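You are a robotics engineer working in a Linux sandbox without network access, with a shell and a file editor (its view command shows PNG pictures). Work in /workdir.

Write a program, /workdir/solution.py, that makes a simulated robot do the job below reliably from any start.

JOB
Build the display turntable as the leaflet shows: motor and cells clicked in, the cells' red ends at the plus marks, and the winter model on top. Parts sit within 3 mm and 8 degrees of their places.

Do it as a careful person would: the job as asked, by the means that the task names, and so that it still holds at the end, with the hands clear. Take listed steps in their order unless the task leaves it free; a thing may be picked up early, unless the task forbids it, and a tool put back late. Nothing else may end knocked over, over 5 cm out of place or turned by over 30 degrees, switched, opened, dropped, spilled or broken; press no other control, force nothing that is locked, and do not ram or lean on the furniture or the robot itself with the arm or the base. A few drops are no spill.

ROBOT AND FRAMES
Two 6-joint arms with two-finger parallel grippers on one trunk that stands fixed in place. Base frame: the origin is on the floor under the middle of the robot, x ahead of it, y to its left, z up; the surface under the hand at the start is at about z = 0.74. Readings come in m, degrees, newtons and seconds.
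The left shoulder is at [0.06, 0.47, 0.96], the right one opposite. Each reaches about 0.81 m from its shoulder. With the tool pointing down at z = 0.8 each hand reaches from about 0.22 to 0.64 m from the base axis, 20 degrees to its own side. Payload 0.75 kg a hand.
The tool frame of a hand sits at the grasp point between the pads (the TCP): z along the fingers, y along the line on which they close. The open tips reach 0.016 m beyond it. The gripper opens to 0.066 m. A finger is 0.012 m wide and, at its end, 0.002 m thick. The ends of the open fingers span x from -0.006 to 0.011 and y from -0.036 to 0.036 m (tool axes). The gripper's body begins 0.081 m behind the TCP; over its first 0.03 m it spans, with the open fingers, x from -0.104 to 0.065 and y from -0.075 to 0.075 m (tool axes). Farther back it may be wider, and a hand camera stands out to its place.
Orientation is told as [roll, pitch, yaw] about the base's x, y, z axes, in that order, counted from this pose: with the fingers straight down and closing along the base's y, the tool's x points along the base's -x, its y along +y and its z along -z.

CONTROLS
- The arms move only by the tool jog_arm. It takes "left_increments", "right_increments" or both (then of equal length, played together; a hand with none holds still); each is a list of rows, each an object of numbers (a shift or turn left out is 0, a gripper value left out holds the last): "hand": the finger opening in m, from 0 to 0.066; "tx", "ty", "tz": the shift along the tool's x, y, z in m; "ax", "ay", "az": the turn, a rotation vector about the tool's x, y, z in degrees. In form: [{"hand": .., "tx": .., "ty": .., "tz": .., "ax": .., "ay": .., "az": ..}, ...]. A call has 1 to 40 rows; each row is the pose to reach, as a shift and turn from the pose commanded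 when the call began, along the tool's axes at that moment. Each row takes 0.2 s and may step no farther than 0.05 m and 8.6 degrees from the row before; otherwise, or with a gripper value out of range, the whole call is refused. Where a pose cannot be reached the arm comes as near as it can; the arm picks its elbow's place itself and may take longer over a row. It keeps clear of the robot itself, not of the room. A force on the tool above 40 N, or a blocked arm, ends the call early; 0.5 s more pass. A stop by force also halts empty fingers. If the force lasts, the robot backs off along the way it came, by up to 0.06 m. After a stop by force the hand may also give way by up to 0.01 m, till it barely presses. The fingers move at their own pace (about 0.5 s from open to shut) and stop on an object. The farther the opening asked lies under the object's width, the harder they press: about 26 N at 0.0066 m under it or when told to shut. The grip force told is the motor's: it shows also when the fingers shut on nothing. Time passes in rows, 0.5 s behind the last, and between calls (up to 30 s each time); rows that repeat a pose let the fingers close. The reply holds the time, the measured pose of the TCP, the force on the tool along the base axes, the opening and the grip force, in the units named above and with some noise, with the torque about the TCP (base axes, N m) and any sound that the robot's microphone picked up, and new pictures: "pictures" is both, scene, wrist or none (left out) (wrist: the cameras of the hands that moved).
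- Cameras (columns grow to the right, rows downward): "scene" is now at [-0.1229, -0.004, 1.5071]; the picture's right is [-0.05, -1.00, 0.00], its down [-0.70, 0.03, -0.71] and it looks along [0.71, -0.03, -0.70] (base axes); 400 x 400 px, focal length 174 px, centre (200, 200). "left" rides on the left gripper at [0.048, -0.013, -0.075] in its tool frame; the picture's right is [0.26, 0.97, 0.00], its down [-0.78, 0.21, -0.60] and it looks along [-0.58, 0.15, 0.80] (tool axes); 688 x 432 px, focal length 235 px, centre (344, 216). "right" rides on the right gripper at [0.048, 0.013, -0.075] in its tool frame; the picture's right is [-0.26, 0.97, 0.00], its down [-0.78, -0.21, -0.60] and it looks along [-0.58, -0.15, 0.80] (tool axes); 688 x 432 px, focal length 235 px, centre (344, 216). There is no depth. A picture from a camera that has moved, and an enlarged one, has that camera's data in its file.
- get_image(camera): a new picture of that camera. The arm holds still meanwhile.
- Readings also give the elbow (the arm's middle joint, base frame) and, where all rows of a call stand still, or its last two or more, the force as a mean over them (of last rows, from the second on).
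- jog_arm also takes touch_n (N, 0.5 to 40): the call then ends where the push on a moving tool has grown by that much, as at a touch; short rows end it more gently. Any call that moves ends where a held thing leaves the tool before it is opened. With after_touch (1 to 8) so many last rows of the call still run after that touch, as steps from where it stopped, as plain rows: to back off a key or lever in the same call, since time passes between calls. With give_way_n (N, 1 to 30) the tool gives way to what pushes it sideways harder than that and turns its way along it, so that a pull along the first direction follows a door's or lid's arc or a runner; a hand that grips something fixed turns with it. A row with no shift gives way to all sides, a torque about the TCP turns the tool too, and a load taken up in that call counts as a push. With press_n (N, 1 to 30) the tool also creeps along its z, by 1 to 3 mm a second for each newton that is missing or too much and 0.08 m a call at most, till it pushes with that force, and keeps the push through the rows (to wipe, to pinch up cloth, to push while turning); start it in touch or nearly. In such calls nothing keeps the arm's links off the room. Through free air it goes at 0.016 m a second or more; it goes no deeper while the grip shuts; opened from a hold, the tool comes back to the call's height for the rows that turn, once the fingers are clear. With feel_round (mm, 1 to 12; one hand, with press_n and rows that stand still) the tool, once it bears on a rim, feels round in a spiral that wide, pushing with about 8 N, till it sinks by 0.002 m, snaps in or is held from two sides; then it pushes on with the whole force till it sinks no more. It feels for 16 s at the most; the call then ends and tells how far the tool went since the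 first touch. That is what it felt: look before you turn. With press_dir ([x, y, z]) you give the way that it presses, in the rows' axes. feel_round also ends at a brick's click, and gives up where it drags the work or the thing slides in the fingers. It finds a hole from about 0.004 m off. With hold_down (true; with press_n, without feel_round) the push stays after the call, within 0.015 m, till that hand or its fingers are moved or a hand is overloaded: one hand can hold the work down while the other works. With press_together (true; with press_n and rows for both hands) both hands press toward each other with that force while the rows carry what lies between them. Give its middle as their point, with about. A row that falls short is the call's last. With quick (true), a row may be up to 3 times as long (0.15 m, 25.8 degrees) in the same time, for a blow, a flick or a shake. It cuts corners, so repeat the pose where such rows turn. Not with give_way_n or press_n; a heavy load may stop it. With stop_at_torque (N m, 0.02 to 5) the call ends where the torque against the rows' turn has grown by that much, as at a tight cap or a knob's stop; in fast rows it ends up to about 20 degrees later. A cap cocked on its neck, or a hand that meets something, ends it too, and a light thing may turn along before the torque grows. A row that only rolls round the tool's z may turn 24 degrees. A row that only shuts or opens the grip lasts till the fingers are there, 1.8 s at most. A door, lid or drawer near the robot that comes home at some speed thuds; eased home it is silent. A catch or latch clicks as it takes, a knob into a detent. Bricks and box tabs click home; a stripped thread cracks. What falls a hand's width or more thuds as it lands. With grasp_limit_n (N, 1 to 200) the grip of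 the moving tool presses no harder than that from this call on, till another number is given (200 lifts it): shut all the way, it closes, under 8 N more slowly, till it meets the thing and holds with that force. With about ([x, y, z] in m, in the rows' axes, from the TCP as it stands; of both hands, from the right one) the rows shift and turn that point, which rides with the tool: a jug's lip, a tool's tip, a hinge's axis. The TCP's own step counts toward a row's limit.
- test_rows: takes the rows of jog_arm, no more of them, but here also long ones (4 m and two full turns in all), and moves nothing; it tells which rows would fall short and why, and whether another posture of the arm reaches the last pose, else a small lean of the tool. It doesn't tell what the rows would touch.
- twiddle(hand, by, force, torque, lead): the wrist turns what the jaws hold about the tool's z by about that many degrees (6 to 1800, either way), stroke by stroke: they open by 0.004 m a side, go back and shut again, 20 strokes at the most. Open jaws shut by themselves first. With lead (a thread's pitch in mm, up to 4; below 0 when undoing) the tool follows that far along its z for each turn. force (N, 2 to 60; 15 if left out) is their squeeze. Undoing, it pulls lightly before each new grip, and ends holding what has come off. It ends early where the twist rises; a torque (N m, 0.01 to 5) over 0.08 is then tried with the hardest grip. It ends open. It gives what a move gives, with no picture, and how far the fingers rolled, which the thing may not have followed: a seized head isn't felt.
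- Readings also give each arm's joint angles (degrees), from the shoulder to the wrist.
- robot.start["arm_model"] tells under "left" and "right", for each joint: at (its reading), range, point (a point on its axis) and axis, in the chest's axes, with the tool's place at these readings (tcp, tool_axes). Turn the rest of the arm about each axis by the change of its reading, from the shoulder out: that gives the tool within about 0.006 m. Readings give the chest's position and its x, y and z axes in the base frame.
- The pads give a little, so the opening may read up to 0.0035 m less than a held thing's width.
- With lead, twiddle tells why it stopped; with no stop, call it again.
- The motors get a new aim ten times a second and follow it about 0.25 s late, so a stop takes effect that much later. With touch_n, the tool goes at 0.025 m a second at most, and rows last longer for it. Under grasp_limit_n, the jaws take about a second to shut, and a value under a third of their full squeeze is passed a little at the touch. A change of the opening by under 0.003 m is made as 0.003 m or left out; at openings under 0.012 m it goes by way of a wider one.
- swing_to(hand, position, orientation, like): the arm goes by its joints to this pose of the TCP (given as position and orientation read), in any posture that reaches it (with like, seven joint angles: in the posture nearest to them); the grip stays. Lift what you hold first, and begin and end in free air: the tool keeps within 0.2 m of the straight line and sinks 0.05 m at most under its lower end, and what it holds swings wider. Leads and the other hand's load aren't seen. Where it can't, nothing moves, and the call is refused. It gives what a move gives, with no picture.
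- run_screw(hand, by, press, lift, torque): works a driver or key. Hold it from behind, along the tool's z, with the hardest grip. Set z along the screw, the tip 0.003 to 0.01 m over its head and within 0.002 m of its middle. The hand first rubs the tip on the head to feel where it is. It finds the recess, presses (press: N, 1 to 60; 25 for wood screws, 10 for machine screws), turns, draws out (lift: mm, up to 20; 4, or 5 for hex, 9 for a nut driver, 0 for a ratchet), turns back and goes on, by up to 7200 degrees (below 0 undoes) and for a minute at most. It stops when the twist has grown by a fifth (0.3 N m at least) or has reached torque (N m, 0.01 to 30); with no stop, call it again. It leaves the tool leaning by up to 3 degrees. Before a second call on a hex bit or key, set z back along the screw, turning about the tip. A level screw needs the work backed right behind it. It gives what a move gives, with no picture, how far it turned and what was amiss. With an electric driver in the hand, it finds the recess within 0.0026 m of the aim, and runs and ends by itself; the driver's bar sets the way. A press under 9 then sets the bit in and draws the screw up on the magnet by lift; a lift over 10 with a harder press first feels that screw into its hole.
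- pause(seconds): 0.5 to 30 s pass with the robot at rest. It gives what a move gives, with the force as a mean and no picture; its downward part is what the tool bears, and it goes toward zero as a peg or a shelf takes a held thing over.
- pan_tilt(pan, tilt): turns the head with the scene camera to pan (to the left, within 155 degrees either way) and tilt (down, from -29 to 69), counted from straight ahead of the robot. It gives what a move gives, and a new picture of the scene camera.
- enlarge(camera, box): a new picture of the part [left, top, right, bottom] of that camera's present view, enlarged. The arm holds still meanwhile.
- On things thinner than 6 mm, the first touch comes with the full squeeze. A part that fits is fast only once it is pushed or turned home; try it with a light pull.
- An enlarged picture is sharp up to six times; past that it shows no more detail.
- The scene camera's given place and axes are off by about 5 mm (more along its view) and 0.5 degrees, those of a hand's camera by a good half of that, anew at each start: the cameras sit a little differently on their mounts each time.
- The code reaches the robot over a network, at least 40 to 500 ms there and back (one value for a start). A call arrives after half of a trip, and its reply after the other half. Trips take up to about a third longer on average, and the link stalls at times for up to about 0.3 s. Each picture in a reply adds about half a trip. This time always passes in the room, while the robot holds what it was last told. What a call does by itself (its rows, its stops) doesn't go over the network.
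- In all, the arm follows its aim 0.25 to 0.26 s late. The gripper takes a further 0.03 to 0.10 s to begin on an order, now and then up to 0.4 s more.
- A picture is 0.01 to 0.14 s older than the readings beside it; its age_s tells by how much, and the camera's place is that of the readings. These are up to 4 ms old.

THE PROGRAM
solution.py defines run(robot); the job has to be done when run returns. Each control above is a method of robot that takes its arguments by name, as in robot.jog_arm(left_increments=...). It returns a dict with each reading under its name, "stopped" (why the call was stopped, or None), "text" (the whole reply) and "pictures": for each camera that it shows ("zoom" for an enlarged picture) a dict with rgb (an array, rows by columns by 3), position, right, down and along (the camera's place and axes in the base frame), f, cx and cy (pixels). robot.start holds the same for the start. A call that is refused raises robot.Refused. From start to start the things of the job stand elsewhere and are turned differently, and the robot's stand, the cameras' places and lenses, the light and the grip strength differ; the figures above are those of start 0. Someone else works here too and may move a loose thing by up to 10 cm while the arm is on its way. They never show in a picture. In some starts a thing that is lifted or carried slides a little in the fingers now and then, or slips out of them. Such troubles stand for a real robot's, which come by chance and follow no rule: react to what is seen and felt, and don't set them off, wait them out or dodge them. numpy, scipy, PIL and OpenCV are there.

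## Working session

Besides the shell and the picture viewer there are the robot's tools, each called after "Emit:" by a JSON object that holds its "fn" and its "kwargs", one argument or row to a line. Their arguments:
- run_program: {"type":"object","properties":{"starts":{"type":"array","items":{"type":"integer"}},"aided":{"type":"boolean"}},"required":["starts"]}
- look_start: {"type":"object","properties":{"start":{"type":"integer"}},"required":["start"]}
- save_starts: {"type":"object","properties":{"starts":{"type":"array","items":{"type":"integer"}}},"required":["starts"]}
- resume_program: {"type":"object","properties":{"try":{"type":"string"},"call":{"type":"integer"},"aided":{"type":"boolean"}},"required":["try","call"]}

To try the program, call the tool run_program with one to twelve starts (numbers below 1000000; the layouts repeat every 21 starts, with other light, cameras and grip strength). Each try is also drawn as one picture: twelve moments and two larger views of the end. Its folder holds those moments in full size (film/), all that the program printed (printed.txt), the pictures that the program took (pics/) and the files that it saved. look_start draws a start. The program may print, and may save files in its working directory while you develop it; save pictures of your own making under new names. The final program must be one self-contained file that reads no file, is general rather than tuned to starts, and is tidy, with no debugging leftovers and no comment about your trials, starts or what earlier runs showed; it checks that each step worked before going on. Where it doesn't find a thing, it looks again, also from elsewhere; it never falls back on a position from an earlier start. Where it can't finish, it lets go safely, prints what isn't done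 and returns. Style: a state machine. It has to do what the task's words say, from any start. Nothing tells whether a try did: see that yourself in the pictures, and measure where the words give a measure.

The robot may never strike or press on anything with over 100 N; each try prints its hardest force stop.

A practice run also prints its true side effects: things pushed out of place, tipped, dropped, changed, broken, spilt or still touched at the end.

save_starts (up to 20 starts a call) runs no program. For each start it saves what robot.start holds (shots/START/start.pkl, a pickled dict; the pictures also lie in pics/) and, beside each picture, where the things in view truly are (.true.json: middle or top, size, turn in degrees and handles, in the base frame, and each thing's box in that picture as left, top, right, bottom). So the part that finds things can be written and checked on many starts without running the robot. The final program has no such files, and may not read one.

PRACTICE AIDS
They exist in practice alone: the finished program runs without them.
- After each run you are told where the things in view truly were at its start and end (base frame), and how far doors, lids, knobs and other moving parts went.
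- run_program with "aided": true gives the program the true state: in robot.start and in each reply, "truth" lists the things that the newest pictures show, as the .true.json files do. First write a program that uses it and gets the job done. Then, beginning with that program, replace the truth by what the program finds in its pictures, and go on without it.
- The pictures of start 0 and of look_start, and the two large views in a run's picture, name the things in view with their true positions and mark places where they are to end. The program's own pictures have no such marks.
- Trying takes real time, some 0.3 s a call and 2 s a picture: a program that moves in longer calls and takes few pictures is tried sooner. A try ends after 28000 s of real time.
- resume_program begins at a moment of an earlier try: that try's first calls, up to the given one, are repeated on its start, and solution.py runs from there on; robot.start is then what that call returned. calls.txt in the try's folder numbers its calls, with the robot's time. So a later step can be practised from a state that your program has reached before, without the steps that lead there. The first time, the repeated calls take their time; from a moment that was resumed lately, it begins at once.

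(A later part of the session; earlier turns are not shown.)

View /tmp/a.png

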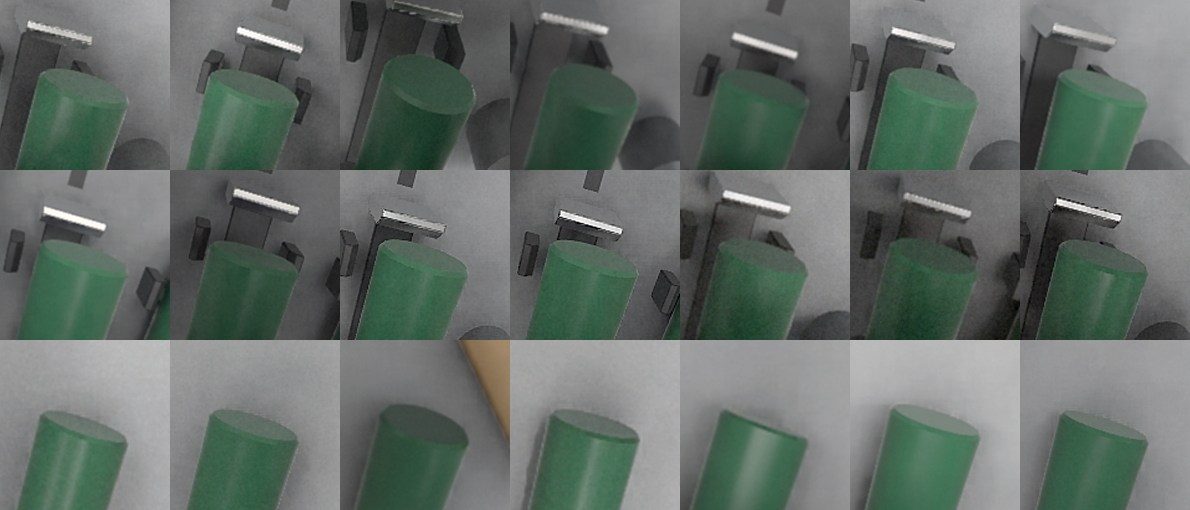

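```bash
cd /workdir; ls; wc -l src/*.py; cat src/a_geometry.py src/b_shapes.py
```

```text
dev
pics
runs
shots
solution.py
src
start0
   102 src/a_geometry.py
   157 src/b_shapes.py
   260 src/c_vision.py
    84 src/c_vision2.py
   324 src/d_arm.py
   206 src/e_parts.py
   167 src/f_survey.py
    95 src/g_plan.py
   655 src/h_builder.py
  2050 total
"""Builds the display turntable in the leaflet's order: cells, motor, gears, rollers, platter, model.

The scene camera finds the things, the hand cameras fit their shapes, and a state machine
fetches, seats and checks one part after the other.  Lengths are metres and angles radians,
except in the shapes, which are drawn in millimetres.
"""
import contextlib
import copy
import enum
import itertools
from dataclasses import dataclass, field, replace

import cv2
import numpy as np
from scipy import ndimage, optimize
from scipy.spatial import ConvexHull

MM, DEG = 1e-3, np.pi / 180
X, Y, Z = np.eye(3)
TOOL_DOWN = np.diag([-1., 1., -1.])


class Trouble(Exception):
    """A step did not work; the state machine decides what to do about it."""


BAD_DATA = ValueError, IndexError, cv2.error


# ---------------------------------------------------------------- geometry

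def turn(vector):
    return cv2.Rodrigues(np.array(vector, float))[0]


def turn_vector(rotation):
    return cv2.Rodrigues(np.ascontiguousarray(rotation))[0].ravel()


def frame(place=(0, 0, 0), rotation=np.eye(3)):
    pose = np.eye(4)
    pose[:3, :3], pose[:3, 3] = rotation, place
    return pose


def flat(x, y, z=0., yaw=0.):
    return frame((x, y, z), turn(Z * yaw))


def inverse(pose):
    return frame(-pose[:3, :3].T @ pose[:3, 3], pose[:3, :3].T)


def carry(pose, points):
    return np.asarray(points) @ pose[:3, :3].T + pose[:3, 3]


def nudged(pose, change):
    """The pose turned about its own origin by change[:3] and shifted by change[3:], in the outer axes."""
    return frame(pose[:3, 3] + change[3:6], turn(change[:3]) @ pose[:3, :3])


def shifted(pose, shift):
    return frame(pose[:3, 3] + shift, pose[:3, :3])


def difference(pose, origin):
    return np.r_[turn_vector(pose[:3, :3] @ origin[:3, :3].T), pose[:3, 3] - origin[:3, 3]]


def norm(vector):
    return np.linalg.norm(vector, axis=-1)


def unit(vector):
    return vector / np.maximum(norm(vector), 1e-12)[..., None]


def heading(vector):
    return np.arctan2(vector[1], vector[0])


def wrapped(angle):
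    return (angle + np.pi) % (2 * np.pi) - np.pi


def between(a, b):
    """The shortest rotation vector that takes direction a to direction b."""
    cross = np.cross(a, b)
    return unit(cross) * np.arctan2(norm(cross), a @ b)


def apart(pose, other):
    """The level distance between two poses."""
    return norm(pose[:2, 3] - other[:2, 3])


def spread(degrees, millimetres):
    """Standard deviations of a pose: three turns and three shifts."""
    return np.r_[np.broadcast_to(degrees, 3) * DEG, np.broadcast_to(millimetres, 3) * MM]


# ---------------------------------------------------------------- shapes

PAINTS = dict(table=(165, 165, 165), dark=(30, 30, 30), floor=(125, 125, 125), post=(85, 85, 85),
              steel=(120, 120, 120), bed=(55, 55, 55), finger=(25, 25, 25), red=(160, 45, 35),
              green=(40, 90, 55), orange=(170, 80, 30), yellow=(180, 140, 30), white=(190, 184, 170),
              brass=(120, 90, 20), felt=(125, 40, 48), bore=(85, 80, 70), winter=(150, 150, 150), hidden=(0, 0, 0))
PAINT = {name: index for index, name in enumerate(PAINTS)}
COLOURS = np.array(list(PAINTS.values()), float)
ALONG_X = frame(rotation=np.array([[0, 0, 1], [1, 0, 0], [0, 1, 0]]))


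class Shape:
    """A closed surface of flat, painted faces."""

    def __init__(self):
        self.corners, self.faces, self.paints = [], [], []

    def add(self, corners, faces, paints, pose):
        self.faces += [np.array(face) + len(self.corners) for face in faces]
        self.paints += [PAINT[paint] for paint in np.broadcast_to(paints, len(faces))]
        self.corners += list(carry(pose, np.array(corners) * MM))
        return self

    def lathe(self, profile, paints, pose=np.eye(4), sides=32):
        """Turns (radius, height) points about z: a solid if they begin on the axis, else a ring."""
        solid = profile[0][0] == 0
        paints = list(np.broadcast_to(paints, len(profile) - solid))
        rings = profile[1:-1] if solid else profile
        angles, grow = np.arange(sides) * 2 * np.pi / sides, 2 / (1 + np.cos(np.pi / sides))
        corners = [(r * grow * np.cos(a), r * grow * np.sin(a), z) for r, z in rings for a in angles]
        faces, painted = [], []
        for j in range(len(rings) - solid):
            low, high = j * sides, (j + 1) % len(rings) * sides
            faces += [(low + i, low + (i + 1) % sides, high + (i + 1) % sides, high + i) for i in range(sides)]
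            painted += [paints[j + solid]] * sides
        if solid:
            faces += [range(sides - 1, -1, -1), range(len(corners) - sides, len(corners))]
            painted += [paints[0], paints[-1]]
        return self.add(corners, faces, painted, pose)

    def prism(self, outline, low, high, paint, pose=np.eye(4)):
        n = len(outline)
        faces = [range(n - 1, -1, -1), range(n, 2 * n)] + [(i, (i + 1) % n, n + (i + 1) % n, n + i) for i in range(n)]
        return self.add([(x, y, z) for z in (low, high) for x, y in outline], faces, paint, pose)

    def hull(self, corners, paint, pose=np.eye(4)):
        corners = np.array(corners, float)
        hull = ConvexHull(corners)
        faces = [face if np.cross(*np.diff(corners[face], axis=0)) @ plane[:3] > 0 else face[::-1]
                 for face, plane in zip(hull.simplices, hull.equations)]
        return self.add(corners, faces, paint, pose)

    def done(self):
        self.corners, self.paints = np.array(self.corners), np.array(self.paints)
        loops = [(face, np.roll(face, -1)) for face in self.faces]
        self.normals = unit(np.array([np.cross(self.corners[a], self.corners[b]).sum(0) for a, b in loops]))
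        self.anchors = self.corners[[face[0] for face in self.faces]]
        owner = {edge: index for index, loop in enumerate(loops) for edge in zip(*loop)}
        self.edges = np.array([(a, b, index, owner[b, a]) for (a, b), index in owner.items() if a < b])
        return self


def oblong(x, y):
    return [(-x, -y), (x, -y), (x, y), (-x, y)]


def spot(x, y, z=0., degrees=0.):
    return flat(x * MM, y * MM, z * MM, degrees * DEG)


FLOOR = 8 * MM
POST, RING, BAYS, FORKS = (-33.23, 33.23), (-57.23, 33.23), (-30, -60), (90, 210, 330)


def base_shape():
    """Origin: on the floor plate under the spindle; +x toward the plus marks, -y toward the switch."""
    shape = Shape().lathe([(0, -8), (89, -8), (89, 0), (0, 0)], 'floor', sides=48)
    shape.lathe([(92, 0), (92, 13.9), (88, 13.9), (88, 0)], 'dark', sides=96)
    for place, radius, top in (((0, 0), 4, 50), (POST, 3, 33)):
        shape.lathe([(0, 0), (2 * radius, 0), (2 * radius, 18), (0, 18)], ['post', 'post', 'floor'], spot(*place))
        shape.lathe([(0, 18), (radius, 18), (radius, top - 2.3), (radius - 1.15, top), (0, top)], 'steel', spot(*place), 20)
    shape.lathe([(15.45, 0), (15.45, 6.9), (13.7, 6.9), (12.33, 5.5), (12.33, 0)], 'dark', spot(*RING))
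    half = [(6.45, 0), (6.45, 30.85), (4.6, 30.85), (2.9, 28.4), (2.9, 24.35)]
    for degrees, (low, high) in itertools.product(FORKS, ((63.1, 66.35), (77.7, 81))):
        shape.prism(half + [(-y, z) for y, z in half[::-1]], low, high, 'dark', spot(0, 0, 0, degrees) @ ALONG_X)
    for y in BAYS:
        shape.prism(oblong(25.2, 4.05), 0, 1.2, 'bed', spot(0, y))
        for degrees, x in itertools.product((0, 180), (-18, 18)):
            clip = [(7.65, 0), (10.55, 0), (10.55, 10.7), (9.1, 10.7), (7.65, 8.7)]
            shape.prism(clip, x - 2.9, x + 2.9, 'dark', spot(0, y, 0, degrees) @ ALONG_X)
        for degrees in (90, 270):
            contact = [(25.75, 0), (26.65, 0), (26.65, 11), (28.7, 13.8), (27.8, 14.3), (25.75, 11)]
            shape.prism(contact, -5.8, 5.8, 'steel', spot(0, y, 0, degrees) @ ALONG_X)
        shape.prism(oblong(6.5, 1.58), 0, .15, 'red', spot(38, y)).prism(oblong(1.58, 6.5), 0, .15, 'red', spot(38, y))
        shape.prism(oblong(6.5, 1.58), 0, .15, 'bed', spot(-38, y))
    return shape.prism(oblong(8.8, 2), 2.2, 9.5, 'red', spot(0, -92.4)).done()


def cell_shape():
    """Along x, the red end at +x."""
    profile = [(0, -25), (6.4, -25), (7, -24.4), (7, 9), (7, 23), (6.4, 23.6), (2.6, 23.6), (2.6, 25), (0, 25)]
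    return Shape().lathe(profile, ['steel', 'green', 'green', 'red', 'red', 'red', 'steel', 'steel'], ALONG_X, 24).done()


def roller_shape():
    half = [(0, 9.5), (2.5, 9.5), (2.5, 5), (7.6, 5), (9, 3.6)]
    paints = ['steel'] * 2 + ['orange'] * 5 + ['steel'] * 2
    return Shape().lathe([(r, -x) for r, x in half] + half[::-1], paints, ALONG_X, 24).done()


def motor_shape():
    shape = Shape().lathe([(0, 0), (10.9, 0), (12, 1.1), (12, 15.9), (10.9, 17), (0, 17)], 'steel')
    return shape.lathe([(0, 18), (6, 18), (6, 24), (0, 24)], 'brass', sides=24).done()


def gear_shape(radius, hub, bore, paint):
    """The disc's radius is taken halfway up the teeth."""
    profile = [(radius, 0), (radius, 5.3), (hub, 5.3), (hub, 13), (bore, 13), (bore, 0)]
    return Shape().lathe(profile, [paint] * 4 + ['bore', paint], sides=40).done()


def platter_shape():
    shape = Shape().lathe([(0, 0), (91, 0), (91, 21), (87, 21), (0, 21)], ['dark'] * 3 + ['felt'], sides=96)
    return shape.lathe([(0, 21), (18, 21), (18, 35), (16, 37), (0, 37)], 'dark').done()


def model_shape():
    """Origin: under the middle of the mount; the gun points along -y."""
    shape = Shape().lathe([(0, 0), (25, 0), (25, 20), (0, 20)], 'yellow').prism(oblong(23.5, 46), 20, 26, 'dark')
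    hull = [(25, -40, 26), (25, 49, 26), (25, 49, 39.5), (25, -25, 39.5), (25, -40, 36), (15, -50, 33), (15, -50, 26)]
    turret = [(16, -11, 39.5), (7, -22, 39.5), (16, 22, 39.5), (14.5, -10, 51), (6, -21, 51), (14.5, 20, 51)]
    for piece in (hull, turret, [(1.5, y, z) for y in (-83, -21) for z in (44.5, 47)]):
        shape.hull(piece + [(-x, y, z) for x, y, z in piece], 'winter')
    return shape.done()


def fingertips_shape(gap):
    """In the grip frame: the origin lies between the ends of the fingers, which point along z."""
    finger = [(x, y, 0) for x in (-5, 5) for y in (-.13, 1.5)]
    finger += [(-20.8, 4.35, -45), (14.1, 4.35, -45), (14.1, 21.7, -45), (-20.8, 14.2, -45)]
    shape = Shape()
    for side in (1, -1):
        shape.hull(np.array(finger) * (1, side, 1), 'finger', frame(Y * side * gap / 2))
    shape.done().paints[shape.normals[:, 2] < -.9] = PAINT['hidden']
    return shape


def hand_shape(gap):
    """All that the hand hides from its own camera, in the grip frame."""
    finger = [(x, y, 0) for x in (-5, 5) for y in (-.13, 1.5)] + [(-33, 7.5, -78), (16, 5, -52), (16, 25.5, -52), (-33, 30, -78)]
    root = [(x, y, z) for x, z in ((14, -49), (25, -60), (25, -75), (-33, -78)) for y in (7, 38)]
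    shape = Shape().prism(oblong(28, 62), -88, -76, 'hidden', spot(-10, 0))
    for side, piece in itertools.product((1, -1), (finger, root)):
        shape.hull(np.array(piece) * (1, side, 1), 'hidden', frame(Y * side * gap / 2))
    return shape.done()
```

```bash
cd /workdir; cat src/c_vision.py src/c_vision2.py
```

```text
# ---------------------------------------------------------------- pictures

def camera_pose(picture):
    left, _, right = np.linalg.svd(np.array([picture['right'], picture['down'], picture['along']], float).T)
    return frame(picture['position'], left @ right)


def grey_gains(rgb):
    """Channel gains that make the table, which fills most of the picture, neutral."""
    pixels = cv2.blur(rgb, (5, 5))[::4, ::4].reshape(-1, 3) + 1.
    level = pixels.mean(1)
    pixels = pixels[(level > .6 * np.median(level)) & (pixels.max(1) < 250)]
    return 1 / np.median(pixels / pixels.mean(1, keepdims=True), 0)


class View:
    """A colour-balanced picture and the pose of its camera."""

    def __init__(self, picture, pose, gains):
        self.image = picture['rgb'].astype(np.float32) * gains.astype(np.float32)
        self.f, self.centre = picture['f'], np.array([picture['cx'], picture['cy']]) - .5
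        self.size = np.array(self.image.shape[1::-1])
        self.pose, self.screens, self.blurs = pose, [], {}

    def blurred(self, sigma):
        sigma = round(max(.7, sigma) * 2) / 2 + .2
        if sigma not in self.blurs:
            self.blurs[sigma] = cv2.GaussianBlur(self.image, (0, 0), sigma) * max(1, sigma / 1.2)
        return self.blurs[sigma]

    def pixels(self, points):
        """Of points in the camera's axes."""
        return points[..., :2] / np.maximum(points[..., 2:], 1e-3) * self.f + self.centre

    def project(self, points):
        return self.pixels(carry(inverse(self.pose), points))

    def on_level(self, pixel, height):
        ray = self.pose[:3, :3] @ np.r_[(pixel - self.centre) / self.f, 1]
        return self.pose[:3, 3] + ray * (height - self.pose[2, 3]) / ray[2]

    def scale(self, point):
        """Pixels a metre at that point."""
        return self.f / max(carry(inverse(self.pose), point)[2], .02)

    def inside(self, pixels, margin=0):
        return ((pixels > margin) & (pixels < self.size - 1 - margin)).all(-1)

    def around(self, point, radius):
        """The part of the picture near a point."""
        half = radius * self.scale(point)
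        low = np.clip(self.project(point) - half, 0, self.size - 9).astype(int)
        high = np.clip(self.project(point) + half, low + 9, self.size).astype(int)
        part = copy.copy(self)
        part.image, part.centre, part.size, part.blurs = self.image[low[1]:high[1], low[0]:high[0]], self.centre - low, high - low, {}
        return part


def overhead(eye, level, corner, size):
    """An empty view straight down from the eye; on the level a pixel is a millimetre, and the first lies at the corner."""
    picture = dict(rgb=np.zeros(size[::-1] + (3,)), f=(eye[2] - level) / MM,
                   cx=(eye[0] - corner[0]) / MM + .5, cy=(corner[1] - eye[1]) / MM + .5)
    return View(picture, frame(eye, turn(X * np.pi)), np.ones(3))


def sample(image, pixels):
    pixels = pixels.astype(np.float32)
    return cv2.remap(image, pixels[..., 0], pixels[..., 1], cv2.INTER_LINEAR, borderMode=cv2.BORDER_REPLICATE)


class Drawing:
    """What a view should show: for each pixel the inverse depth, the paint and whose surface it is."""

    def __init__(self, view, bodies):
        self.view, size = view, view.size[::-1]
        self.nearness, self.paint, self.owner = np.zeros(size, np.float32), np.zeros(size, np.int8), np.zeros(size, np.int8)
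        for shape, pose in view.screens:
            self.draw(shape, pose, 0)
        for shape, pose in bodies:
            self.draw(shape, inverse(view.pose) @ pose, 0)

    def including(self, shape, pose):
        other = copy.copy(self)
        other.nearness, other.paint, other.owner = self.nearness.copy(), self.paint.copy(), self.owner.copy()
        other.draw(shape, inverse(self.view.pose) @ pose, 1)
        return other

    def draw(self, shape, pose, owner):
        view = self.view
        corners, normals = carry(pose, shape.corners), shape.normals @ pose[:3, :3].T
        offsets = (normals * carry(pose, shape.anchors)).sum(1)
        pixels = np.clip(view.pixels(corners), -2e4, 2e4)
        xs, ys = (((np.arange(n) - c) / view.f).astype(np.float32) for n, c in zip(view.size, view.centre))
        for index in np.flatnonzero(offsets < -1e-5):
            face = shape.faces[index]
            outline, depths = pixels[face], corners[face, 2]
            x0, y0 = np.maximum(outline.min(0), 0).astype(int)
            x1, y1 = np.minimum(outline.max(0) + 2, view.size).astype(int)
            if x1 <= x0 or y1 <= y0 or depths.max() < .004:
                continue
            mask = np.zeros((y1 - y0, x1 - x0), np.uint8)
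            cv2.fillPoly(mask, [np.round((outline - (x0, y0)) * 16).astype(np.int32)], 1, shift=4)
            a, b, c = normals[index] / offsets[index]
            nearness = np.clip(a * xs[x0:x1] + b * ys[y0:y1, None] + c, 1 / depths.max(), 1 / max(depths.min(), .004))
            window = np.s_[y0:y1, x0:x1]
            mask = (mask > 0) & (nearness > self.nearness[window])
            self.nearness[window][mask] = nearness[mask]
            self.paint[window][mask], self.owner[window][mask] = shape.paints[index], owner


def heights(bodies, level, corner, size):
    """The top of the bodies over the level, on the grid of an overhead view; also that view."""
    view = overhead(np.r_[corner + np.array(size) * (MM / 2, -MM / 2), level + 200], level, corner, size)
    return np.maximum(200 - 1 / np.maximum(Drawing(view, bodies).nearness, 1 / 200), 0), view


def contrast_table():
    """For each pair of paints: the colour direction of the step between them, and whether its sign is known."""
    level = COLOURS.mean(1)
    hue = COLOURS - level[:, None]
    step, vivid = hue[None] - hue[:, None], norm(hue) > 25
    coloured = (vivid[None] | vivid[:, None]) & (norm(step) > 20)
    ratio = np.log((level[None] + 1) / (level[:, None] + 1))
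    ratio[PAINT['steel']] *= .6
    ratio[:, PAINT['steel']] *= .6
    shaded = ~coloured & (np.abs(ratio) > .6)
    tinted = ~coloured & ~shaded & (norm(step) > 10)
    direction = np.ones(step.shape) / 3 ** .5
    direction[shaded] *= np.sign(ratio[shaded])[:, None]
    direction[coloured], direction[tinted] = unit(step[coloured]), 3 * unit(step[tinted])
    return direction, coloured | shaded | tinted


STEP_COLOUR, STEP_SIGNED = contrast_table()


class Outline:
    """Points on the visible edges of a shape, with the way across each edge and its expected colour step."""

    def __init__(self, backdrop, shape, pose, creases=False, spacing=3.):
        view, drawing = backdrop.view, backdrop.including(shape, pose)
        pose = inverse(view.pose) @ pose
        corners = carry(pose, shape.corners)
        facing = ((shape.normals @ pose[:3, :3].T) * carry(pose, shape.anchors)).sum(1) < 0
        start, end, one, two = shape.edges.T
        border = (facing[one] != facing[two]) | facing[one] & (shape.paints[one] != shape.paints[two])
        if creases:
            border |= facing[one] & ((shape.normals[one] * shape.normals[two]).sum(1) < .8)
        start, end, one, two = shape.edges[border & (corners[start, 2] > .01) & (corners[end, 2] > .01)].T
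        runs = view.pixels(corners[end]) - view.pixels(corners[start])
        totals = np.r_[0, np.cumsum(np.minimum(norm(runs), 2000))]
        marks = np.arange(spacing / 2, totals[-1], spacing)
        edge = np.searchsorted(totals, marks) - 1
        share = ((marks - totals[edge]) / np.diff(totals)[edge])[:, None]
        points = shape.corners[start[edge]] * (1 - share) + shape.corners[end[edge]] * share
        pixels, depth = view.pixels(carry(pose, points)), carry(pose, points)[:, 2]
        across = unit(runs[edge]) @ [[0, 1], [-1, 0]]

        def beside(layer, distance):
            where = np.clip(np.round(pixels + distance * across).astype(int), 0, view.size - 1)
            return layer[where[:, 1], where[:, 0]]

        own = shape.paints[np.where(facing[one], one, two)[edge]]
        before, after = beside(drawing.paint, -1.6), beside(drawing.paint, 1.6)
        nearness = np.array([beside(drawing.nearness, -1.6), beside(drawing.nearness, 1.6)])
        slack = .5 * MM + 2.5 * depth / view.f
        keep = view.inside(pixels, 4) & (nearness.min(0) * (depth - slack) < 1) & (nearness.max(0) * (depth - 3 * slack) < 1)
        keep &= (before == own) & (beside(drawing.owner, -1.6) > 0) | (after == own) & (beside(drawing.owner, 1.6) > 0)
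        keep &= (before == beside(drawing.paint, -2.8)) & (after == beside(drawing.paint, 2.8))
        for distance in (-5, -1.6, 1.6, 5):
            keep &= beside(drawing.paint, distance) != PAINT['hidden']
        if not creases:
            keep &= STEP_SIGNED[before, after]
        self.view, self.points, self.pixels, self.across = view, points[keep], pixels[keep], across[keep]
        self.colour, self.signed = STEP_COLOUR[before, after][keep], STEP_SIGNED[before, after][keep]

    def measure(self, image, reach):
        """Finds each edge in the picture within reach pixels; sets self.found and self.weight."""
        steps = np.arange(-reach - 1.5, reach + 1.51, .5)
        line = self.pixels[:, None] + steps[:, None] * self.across[:, None]
        along = (self.across @ [[0, 1], [-1, 0]])[:, None]
        profile = (sum(sample(image, line + k * along) for k in (-1, 0, 1)) / 3 * self.colour[:, None]).sum(2)
        slope = profile[:, 2:] - profile[:, :-2]
        slope = np.where(self.signed[:, None], slope, np.abs(slope))
        left, middle, right, steps = slope[:, :-2], slope[:, 1:-1], slope[:, 2:], steps[2:-2]
        peaks = np.where((middle >= left) & (middle >= right), middle, 0)
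        best = np.arange(len(peaks)), np.argmax(peaks * np.exp(-.5 * (steps / reach) ** 2), 1)
        bend = np.minimum(left[best] - 2 * middle[best] + right[best], -1e-6)
        offset = steps[best[1]] + np.clip(.25 * (left[best] - right[best]) / bend, -.3, .3)
        self.found = self.pixels + offset[:, None] * self.across
        self.weight = np.clip((peaks[best] - 2) / 8, 0, 1) * np.where(self.signed, 1, .4)

    def misfit(self, pose):
        """The distances to the found edges in pixels, and their derivatives by a nudge of the pose."""
        view, world = self.view, carry(pose, self.points)
        seen = carry(inverse(view.pose), world)
        slope = np.c_[self.across, -(self.across * seen[:, :2]).sum(1) / seen[:, 2]] * view.f / seen[:, 2:]
        slope = slope @ view.pose[:3, :3].T
        return ((view.pixels(seen) - self.found) * self.across).sum(1), np.c_[np.cross(world - pose[:3, 3], slope), slope]


@dataclass
class Sighting:
    pose: np.ndarray
    score: float
    count: int = 0
    covariance: np.ndarray = None


def fit(backdrop, shape, pose, prior, deviation, blur=0., reaches=(8, 5, 3, 2.5), creases=False):
    """Moves the pose till the shape's edges lie on the picture's; the score is the share that then do."""
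    view = backdrop.view
    scale = view.scale(pose[:3, 3])
    sigma, stiffness = blur * scale, np.diag(1 / deviation ** 2)
    for reach in reaches:
        outline = Outline(backdrop, shape, pose, creases and reach < 6)
        if len(outline.points) < 12:
            return Sighting(pose, 0.)
        reach = round(max(reach, reach ** 2 * .04 * MM * scale) + sigma)
        outline.measure(view.blurred(sigma), reach)
        for _ in range(4):
            miss, slope = outline.misfit(pose)
            weight = outline.weight / (1 + (4 * miss / reach) ** 2) / max(1., sigma)
            covariance = np.linalg.inv(slope.T @ (slope * weight[:, None]) + stiffness)
            pose = nudged(pose, -covariance @ (slope.T @ (weight * miss) + stiffness @ difference(pose, prior)))
    good = (np.abs(outline.misfit(pose)[0]) < 1.2 + .5 * sigma) & (outline.weight > .15)
    worth = np.where(outline.signed, 1, .3)
    return Sighting(pose, good @ worth / worth.sum(), len(good), covariance)


def search(backdrop, shape, poses, radius, blur=0., level=True):
    """Slides the shape's outline over the picture for each pose; gives the best place, moved on its level."""
    view = backdrop.view
    scale = view.scale(poses[0][:3, 3])
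    stride = max(1, round(radius * scale / 16))
    image = view.blurred(max(blur * scale, stride, 1))
    slopes = np.concatenate([cv2.Sobel(image, cv2.CV_32F, *order) / 8 for order in ((1, 0), (0, 1))], 2)
    steps = np.arange(-round(radius * scale / stride), round(radius * scale / stride) + 1) * stride
    best = Sighting(poses[0], 0.)
    for pose in poses:
        outline = Outline(backdrop, shape, pose)
        if len(outline.points) < 10:
            continue
        some = np.s_[::len(outline.points) // 250 + 1]
        pixels, across, colour = np.round(outline.pixels[some]).astype(int), outline.across[some], outline.colour[some]
        columns = np.clip(pixels[:, 0, None, None] + steps, 0, view.size[0] - 1)
        rows = np.clip(pixels[:, 1, None, None] + steps[:, None], 0, view.size[1] - 1)
        local = slopes[rows, columns]
        dx, dy = (np.einsum('nijc,nc->nij', part, colour) for part in (local[..., :3], local[..., 3:]))
        cosine = (dx * across[:, 0, None, None] + dy * across[:, 1, None, None]) / (np.hypot(dx, dy) + 3)
        scores = (cosine * np.abs(cosine)).mean(0)
        row, column = np.unravel_index(scores.argmax(), scores.shape)
        if scores[row, column] > best.score:
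            shift = np.array([steps[column], steps[row]])
            place = view.on_level(view.project(pose[:3, 3]) + shift, pose[2, 3]) if level else \
                pose[:3, 3] + view.pose[:3, :2] @ shift / scale
            best = Sighting(frame(place, pose[:3, :3]), scores[row, column])
    return best




# The winter model seen from above, dark (0) to light (9), in 2 mm squares; the gun points to the left.
MODEL_LOOK = """
....620112567643546554323444334566666545566655544
.546641133467752445555322344444677778758788868877
.655454333346651124233210111332455677758678869999
.665555455554210010000000000000111333446545656777
5666777776763100112333444445443222234457744556665
6654556776641111125778877788877543333456743445566
4445556776512320157778777778878877545788854434666
2356667776423212576677788878888888656778864434666
4566666665431125777777788878888888655678854445666
4566554454320167887778788888888888644457853456667
4555432343211278888888877788888888644457854456678
5555333343245578888888888888888888543357833456678
6777777777667678888888888888888888643258843456666
6665653565455578888888888888888888654578853445566
5677742255233378888788777788888888656688854444567
5777763235322368886678788878888888646778854455677
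5677774346323346887878788888888888645789954555567
5577777776212544787888889888888888657889855545567
5555688887522554578888888889988888667899955555677
5666788888645766567888988899998877778899844544556
5546787888755546656677777778887767788999622443345
.434664466533321332222333222334455566654222333445
.634666556666654554343442432345788889635454459999
.665643346787666677773344877776889999549865469999
....656667777667789886566898887898998459998779999
"""


class Camouflage:
    """Finds the winter model, whose outline hardly shows against the table, by its markings."""
    COARSE, FINE = (2.2, 4.5), (1, 5)

    def __init__(self, shape):
        digits = np.array([list(row) for row in MODEL_LOOK.split()])
        grey = np.where(digits == '.', '5', digits).astype(np.float32)
        x, y = np.meshgrid(np.arange(-24, 25, 2) * MM, np.arange(-48, 49, 2) * MM, indexing='ij')
        tops, above = heights([(shape, np.eye(4))], 0., np.array([-.03, .06]), (60, 120))
        z = sample(tops, above.project(np.dstack([x, y, 0 * x])))
        self.shape, known = shape, (digits != '.') & (z > .02)
        self.points = np.dstack([x, y, z])[known]
        self.patterns = {band: self.band(grey, band, 1 / (2 * MM))[known] for band in (self.COARSE, self.FINE)}

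    @staticmethod
    def band(grey, band, scale):
        fine, coarse = (cv2.GaussianBlur(grey, (0, 0), size * MM * scale) for size in band)
        return fine - coarse

    def matcher(self, backdrop, pose, band):
        """A function that tells for poses near this one, each shifted in many ways, how well the markings agree."""
        view = backdrop.view
        image = self.band(np.log(view.image.mean(2) + 20), band, view.scale(pose[:3, 3] + Z * .04))
        hidden = (backdrop.paint == PAINT['hidden']).astype(np.float32)
        seen = carry(inverse(view.pose) @ pose, self.points)
        nearness = sample(backdrop.including(self.shape, pose).nearness, view.pixels(seen)[None])[0]
        some = nearness * (seen[:, 2] - 4 * MM) < 1 if band is self.FINE else np.s_[::3]
        points, pattern = self.points[some], self.patterns[band][some]

        def agreement(pose, shifts=np.zeros((1, 3))):
            pixels = view.project(carry(pose, points) + shifts[:, None])
            values = sample(image, pixels) * view.inside(pixels) * (1 - sample(hidden, pixels))
            used = (values != 0).mean(1)
            return values @ pattern / np.sqrt(((values ** 2).sum(1) + 1e-2) * (pattern @ pattern) * np.maximum(used, .8))
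        return agreement if len(points) > 100 else lambda pose, shifts=[0]: np.zeros(len(shifts))

    def search(self, backdrop, poses, radius):
        steps = np.arange(-radius, radius + MM, 3 * MM)
        shifts = np.array([(x, y, 0) for x in steps for y in steps])
        agreement = self.matcher(backdrop, poses[0], self.COARSE)
        scores = np.array([agreement(pose, shifts) for pose in poses])
        return [shifted(poses[index], shifts[scores[index].argmax()]) for index in np.argsort(-scores.max(1))[:4]]

    def fit(self, backdrop, pose, deviation):
        agreement, step = self.matcher(backdrop, pose, self.FINE), np.minimum(deviation, spread(2, 1.5))

        def cost(change):
            return .004 * ((change * step / deviation) ** 2).sum() - agreement(nudged(pose, change * step))[0]
        best = optimize.minimize(cost, np.zeros(6), method='Nelder-Mead',
                                 options=dict(initial_simplex=np.r_[np.zeros((1, 6)), np.eye(6)], xatol=.05, fatol=1e-3))
        pose = nudged(pose, best.x * step)
        return Sighting(pose, 1.3 * agreement(pose)[0], len(self.points))
```

```bash
cd /workdir; cat src/d_arm.py
```

```text
# ---------------------------------------------------------------- arms

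JOINTS = [0, 1, 3, 4, 5, 6]
TIPS = frame((3.8 * MM, 0, 14.9 * MM))
OPEN = .066
SLACK = np.radians([[-.17, -1.9, -.7, -.12, -.25, -.15], [.15, -.3, .1, .12, .15, .15]])
SLACK_RANGE = np.radians([.3, 1, .6, .4, .5, .4])
EASY_RANGE = np.radians([[-172, -45, 18, -102, 10, -172], [172, 90, 157, 102, 117, 172]])
STIFFNESS = np.array([100, 265, 300, 100, 120, 100])
WRIST = [3, 4, 5]


def read_pose(reply, side):
    roll, pitch, yaw = np.radians(reply[side + '_orientation'])
    return frame(reply[side + '_position'], turn(Z * yaw) @ turn(Y * pitch) @ turn(X * roll) @ TOOL_DOWN)


class Arm:
    """One arm, steered by its joints.  Its poses are those of the grip frame, corrected by the calibration."""

    def __init__(self, robot, side):
        self.robot, self.side, self.sign = robot, side, 1 if side == 'left' else -1
        start, model = robot.start, robot.start['arm_model'][side]
        chest = frame(start['chest position'], np.array(start['chest axes'], float).T)
        self.zero = np.radians(model['at'])[JOINTS]
        self.points = carry(chest, np.array(model['point'])[JOINTS])
        self.axes = unit(np.array(model['axis'])[JOINTS] @ chest[:3, :3].T)
        self.tool = chest @ frame(model['tcp'], turn(turn_vector(np.array(model['tool_axes'], float).T)))
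        self.range = np.radians(model['range'])[JOINTS]
        self.limits = np.clip(self.range + [-.3 * DEG, .3 * DEG], *EASY_RANGE[..., None])
        self.shoulder = self.points[1]
        self.nominal_mount = inverse(read_pose(start, side)) @ camera_pose(start['pictures'][side])
        self.mount, self.offsets = self.nominal_mount, np.zeros(6)
        self.grip_in_camera = inverse(self.mount) @ TIPS
        self.gains = grey_gains(start['pictures'][side]['rgb'])
        self.slack, self.held, self.load = SLACK.copy(), np.eye(4), 0.
        self.clicked = False
        self.take(start)
        self.lose_aim()

    def chain(self, joints):
        """The tool's pose as the motors tell it, and how it changes with each joint."""
        rotation, shift, axes, points = np.eye(3), np.zeros(3), np.empty((6, 3)), np.empty((6, 3))
        for i in range(6):
            axes[i], points[i] = rotation @ self.axes[i], rotation @ self.points[i] + shift
            rotation = rotation @ turn(self.axes[i] * (joints[i] - self.zero[i]))
            shift = points[i] - rotation @ self.points[i]
        pose = frame(shift, rotation) @ self.tool
        return pose, np.c_[axes, np.cross(axes, pose[:3, 3] - points)].T

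    def unchain(self, pose, joints):
        for _ in range(25):
            now, slopes = self.chain(joints)
            miss = difference(pose, now)
            if np.abs(miss).max() < 2e-5:
                return joints
            step = np.linalg.solve(slopes.T @ slopes + 1e-6 * np.eye(6), slopes.T @ miss)
            joints = joints + step / max(1, np.abs(step).max() / .5)
        return None

    def camera(self, joints):
        return self.chain(joints + self.offsets)[0] @ self.mount

    @property
    def pose(self):
        return self.camera(self.joints) @ self.grip_in_camera

    def stretch(self, pose):
        """The distance from the shoulder to the wrist at this pose."""
        return norm(pose[:3, 3] - .215 * pose[:3, 2] - self.shoulder)

    def solve(self, pose, near=None):
        """The joint readings that give this pose, or None where it is out of easy reach."""
        tool = pose @ inverse(self.mount @ self.grip_in_camera)
        if near is None:
            wrist = tool[:3, 3] - .2 * tool[:3, 2] - self.shoulder
            if norm(wrist) > .62:
                return None
            near = np.radians([0, 30, 80, 0, 70, 0])
            for joint in (0, 5):
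                now, slopes = self.chain(near)
                angle = heading(wrist) - heading(now[:3, 3] - self.shoulder) if joint == 0 else \
                    heading(tool[:3, 1]) - heading(now[:3, 1])
                near[joint] += wrapped(angle) * np.sign(slopes[2, joint])
        joints = self.unchain(tool, near + self.offsets)
        if joints is None:
            return None
        joints = wrapped(joints - self.offsets)
        return joints if ((joints > self.limits[:, 0]) & (joints < self.limits[:, 1])).all() else None

    def take(self, reply):
        rough = np.radians(reply[self.side + '_joint angles'])[JOINTS]
        fine = self.unchain(read_pose(reply, self.side), rough)
        self.joints = rough if fine is None or np.abs(fine - rough).max() > DEG else fine
        self.gap, self.force = reply[self.side + '_finger_gap'], np.array(reply[self.side + '_contact_force'])
        self.reply = reply
        self.listen(reply)

    def listen(self, reply):
        self.clicked = self.clicked or any(word in str(reply.get('heard')) for word in ('snap', 'click'))

    def lose_aim(self):
        """The commanded pose is only guessed from now till the next swing."""
        self.aim, self.adrift = self.joints + self.slack.mean(0), True

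    def wait(self, seconds=.5):
        self.take(self.robot.pause(seconds=seconds))

    def swing(self, joints):
        """An absolute move in free air, after which the commanded pose is known."""
        tool = self.chain(joints)[0]
        r = tool[:3, :3] @ TOOL_DOWN.T
        angles = np.degrees([np.arctan2(r[2, 1], r[2, 2]), -np.arcsin(r[2, 0]), np.arctan2(r[1, 0], r[0, 0])])
        self.take(self.robot.swing_to(hand=self.side, position=tool[:3, 3].tolist(), orientation=angles.tolist(),
                                      like=np.insert(np.degrees(joints), 2, 0).tolist()))
        self.aim, self.adrift = joints, False
        self.check_arrival()

    def check_arrival(self):
        if self.reply['stopped'] or 'out of reach' in self.reply['text']:
            self.lose_aim()
            raise Trouble(f"the {self.side} arm did not arrive: {self.reply['stopped'] or 'out of reach'}")

    def command(self, aims, gap=None, **options):
        """Plays joint aims as rows."""
        dense, last = [], self.aim
        for aim in np.clip(aims, *(self.range + [.1 * DEG, -.1 * DEG]).T):
            speeds = np.array([self.chain(joints)[1] @ (aim - last) for joints in np.linspace(last, aim, 3)])
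            count = int(max(norm(speeds[:, :3]).max() / (7.5 * DEG), norm(speeds[:, 3:]).max() / .044)) + 1
            dense += list(np.linspace(last, aim, count + 1)[1:])
            last = aim
        for first in range(0, len(dense), 40):
            origin, rows = inverse(self.chain(self.aim)[0]), []
            for aim in dense[first:first + 40]:
                step = origin @ self.chain(aim)[0]
                values = np.r_[step[:3, 3], np.degrees(turn_vector(step[:3, :3]))].tolist()
                rows.append(dict(zip(('tx', 'ty', 'tz', 'ax', 'ay', 'az'), values), **({} if gap is None else {'hand': gap})))
            self.take(self.robot.jog_arm(**{self.side + '_increments': rows}, **options))
            self.aim = aim
            self.check_arrival()

    def lead(self, joints, force):
        """How far the soft joints' aims must lie ahead for the hand to exert this force."""
        return self.chain(joints)[1][3:].T @ force / STIFFNESS

    def follow(self, path, gap=None, learn=False, extra=0.):
        """Moves through joint readings, each joint led by the lag that its friction needs that way."""
        lag = np.clip(self.aim - self.joints - self.lead(self.joints, Z * self.load), *self.slack)
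        last, aims = self.joints, []
        for joints in path:
            way = np.where(np.abs(joints - last) > .03 * DEG, np.sign(joints - last), 0)
            lag = np.where(way > 0, self.slack[1], np.where(way < 0, self.slack[0], lag))
            aims.append(joints + lag + extra + self.lead(joints, Z * self.load))
            last = joints
        self.command(aims, gap)
        if learn:
            lesson = np.repeat((.4, .25), 3) * np.clip(last - self.joints, -.5 * DEG, .5 * DEG)
            self.slack = np.clip(self.slack + np.where(way == [[-1], [1]], lesson, 0), SLACK - SLACK_RANGE, SLACK + SLACK_RANGE)
            self.slack[0] = self.slack.min(0)

    def line(self, pose, stride=.03, near=False):
        """Joint readings along the straight way to a pose."""
        goal = self.solve(pose, self.joints if near else None)
        if goal is None:
            raise Trouble(f'a place is out of the {self.side} arm\'s reach')
        start = self.pose[:3, 3]
        count = int(max(norm(pose[:3, 3] - start) / stride, np.abs(goal - self.joints).max() / (6.5 * DEG))) + 1
        path = []
        for share in np.arange(1, count) / count:
            joints = self.joints + share * (goal - self.joints)
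            facing = (self.camera(joints) @ self.grip_in_camera)[:3, :3]
            straight = self.solve(frame(start + share * (pose[:3, 3] - start), facing), joints)
            path.append(joints if straight is None else straight)
        return path + [goal]

    def move(self, pose, gap=None, stride=.03):
        self.follow(self.line(pose, stride), gap)

    def miss(self, goal, joints=None):
        """How far what is held (or the fingers' end) stands from the goal."""
        return difference(self.camera(self.joints if joints is None else joints) @ self.grip_in_camera @ self.held, goal)

    def approximate(self, goal, joints, free):
        """The joints, changed only in the free ones, that bring what is held nearest to the goal."""
        joints, here = joints.copy(), self.camera(joints) @ self.grip_in_camera @ self.held
        weights = np.array([.02, .02, .02, 1, 1, 1 in free])
        slopes = np.array([self.miss(here, joints + step) / 1e-3 for step in np.eye(6)[free] * 1e-3]).T
        for _ in range(4):
            joints[free] -= np.linalg.lstsq(slopes * weights[:, None], self.miss(goal, joints) * weights, rcond=None)[0]
        return joints

    def nudge(self, goal, leeway, share=1., **options):
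        """A small move, by that share of the height, that spares the sticky joints as far as the leeway in height allows."""
        for free in (WRIST, [1] + WRIST, [1, 2] + WRIST, [0, 1, 2] + WRIST):
            joints = self.approximate(goal, self.joints, free)
            left = self.miss(goal, joints)
            if norm(left[:3]) < 1.6 * DEG and abs(left[5]) < leeway:
                break
        if share < 1:
            joints = self.approximate(goal, self.joints + share * (joints - self.joints), WRIST)
        rows = 2 + int(share * norm(self.miss(goal)[3:]) / .005)
        self.follow(np.linspace(self.joints, joints, rows + 1)[1:], **options)

    def settle(self, goal, within=1.5 * MM, leeway=2.5 * MM):
        """Corrects in free air till the goal is met."""
        for _ in range(6):
            miss = self.miss(goal)
            if norm(miss[3:5]) < within and abs(miss[5]) < leeway and norm(miss[:3]) < 2 * DEG:
                return
            self.nudge(goal, leeway, learn=True)

    def rise(self, height):
        """Goes straight up to this height of the fingers' end, or as far as the arm reaches."""
        for _ in range(3):
            pose = self.pose
            steps = np.arange(height - pose[2, 3], 4 * MM, -5 * MM)
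            goal = next((shifted(pose, Z * step) for step in steps if self.solve(shifted(pose, Z * step), self.joints) is not None), None)
            if goal is None:
                break
            self.follow(self.line(goal, .008, near=True))
        if self.adrift:
            self.swing(self.aim)

    def sink(self, goal, depth=0., step=3 * MM, guided=-np.inf):
        """Goes down over the goal in small steps, to that depth or till it bears; gives the height left.

        Below the height from which it is guided, it no longer steers sideways."""
        stalls, idle = 0, max(self.force[2], 2)
        for _ in range(60):
            miss = self.miss(goal)
            height = miss[5]
            if height < MM - depth or stalls > 3 or stalls > 1 and self.force[2] > idle + 7:
                break
            target = shifted(goal, miss[3:] * (1, 1, 0) * (height < guided) - Z * depth)
            self.nudge(target, .5 * MM, min(step / (height + depth), 1), extra=np.eye(6)[1] * stalls * .3 * DEG)
            stalls = stalls + 1 if height - self.miss(goal)[5] < .6 * MM else max(stalls - 1, 0)
        return self.miss(goal)[5]

    def press(self, force):
        """Pushes straight down, giving way sideways, till it feels that force or hears a click."""
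        for _ in range(8):
            if self.clicked or self.force[2] > force - 2:
                return
            change = self.force * (.7, .7, 0) - Z * min(force - self.force[2], 8)
            try:
                self.command(np.linspace(self.aim, self.aim + self.lead(self.joints, change), 4)[1:])
            except Trouble:
                return

    def relax(self):
        self.follow([self.joints])

    def grip(self, gap, **options):
        self.command([self.aim], gap, **options)

    def look(self, at=None, zoom=1.):
        """A new picture of the hand's camera, enlarged round a point."""
        if at is None:
            reply = self.robot.get_image(camera=self.side)
        else:
            whole = View(self.robot.start['pictures'][self.side], self.camera(self.joints), self.gains)
            half = whole.size / zoom / 2
            middle = np.clip(whole.project(at), half, whole.size - half)
            reply = self.robot.enlarge(camera=self.side, box=np.r_[middle - half, middle + half].tolist())
        self.listen(reply)
        picture = reply['pictures'][self.side if at is None else 'zoom']
        joints = self.unchain(camera_pose(picture) @ inverse(self.nominal_mount), self.joints)
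        self.joints = self.joints if joints is None else joints
        view = View(picture, self.camera(self.joints), self.gains)
        view.screens = [(hand_shape(self.gap), self.grip_in_camera)]
        return view


class Calibration:
    """A Kalman filter over both arms' joint offsets and camera mounts, the base's place and the table's height."""

    def __init__(self, arms, table):
        self.arms, self.mounts = arms, [arm.mount for arm in arms]
        self.state = np.r_[np.zeros(27), table]
        arm = np.r_[np.array([1.5, .6, .6, 2.5, 2.5, 2.5]) * DEG, spread(.3, 1.2)]
        self.covariance = np.diag(np.r_[arm, arm, 0, 0, 0, 2 * MM] ** 2)
        self.drift = np.diag(np.r_[np.tile(np.r_[np.full(6, .02 * DEG), spread(.01, .03)], 2), np.zeros(4)] ** 2)

    @property
    def table(self):
        return self.state[27]

    @staticmethod
    def base_in(state):
        return flat(state[24], state[25], state[27] + FLOOR, state[26])

    @property
    def base(self):
        return self.base_in(self.state)

    def base_moved(self, pose):
        self.state[24:27] = pose[0, 3], pose[1, 3], heading(pose[:3, 0])
        self.covariance[24:27], self.covariance[:, 24:27] = 0, 0
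        self.covariance[24:27, 24:27] = np.diag([.05, .05, .3]) ** 2

    def update(self, arm, view, sighting):
        """Takes in one sight of the base, unless it is too surprising; tells whether it did."""
        index, base_in_camera = self.arms.index(arm), inverse(view.pose) @ sighting.pose
        axes = np.kron(np.eye(2), view.pose[:3, :3])
        noise = np.diag(spread(.12, .3) ** 2) + 2 * axes.T @ sighting.covariance @ axes

        def miss(state):
            own = state[12 * index:12 * index + 12]
            camera = arm.chain(arm.joints + own[:6])[0] @ nudged(self.mounts[index], own[6:])
            return difference(inverse(camera) @ self.base_in(state), base_in_camera)

        covariance, state = self.covariance + self.drift, self.state
        for _ in range(3):
            slopes = np.array([(miss(state + step) - miss(state - step)) / 2e-3 for step in np.eye(28) * 1e-3]).T
            innovation = slopes @ (state - self.state) - miss(state)
            doubt = np.linalg.inv(slopes @ covariance @ slopes.T + noise)
            gain = covariance @ slopes.T @ doubt
            state = self.state + gain @ innovation
        expected = innovation @ doubt @ innovation < 8 ** 2
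        if expected:
            self.state, self.covariance = state, covariance - gain @ slopes @ covariance
            for each, mount, own in zip(self.arms, self.mounts, state[:24].reshape(2, 12)):
                each.offsets, each.mount = own[:6], nudged(mount, own[6:])
        return expected
```

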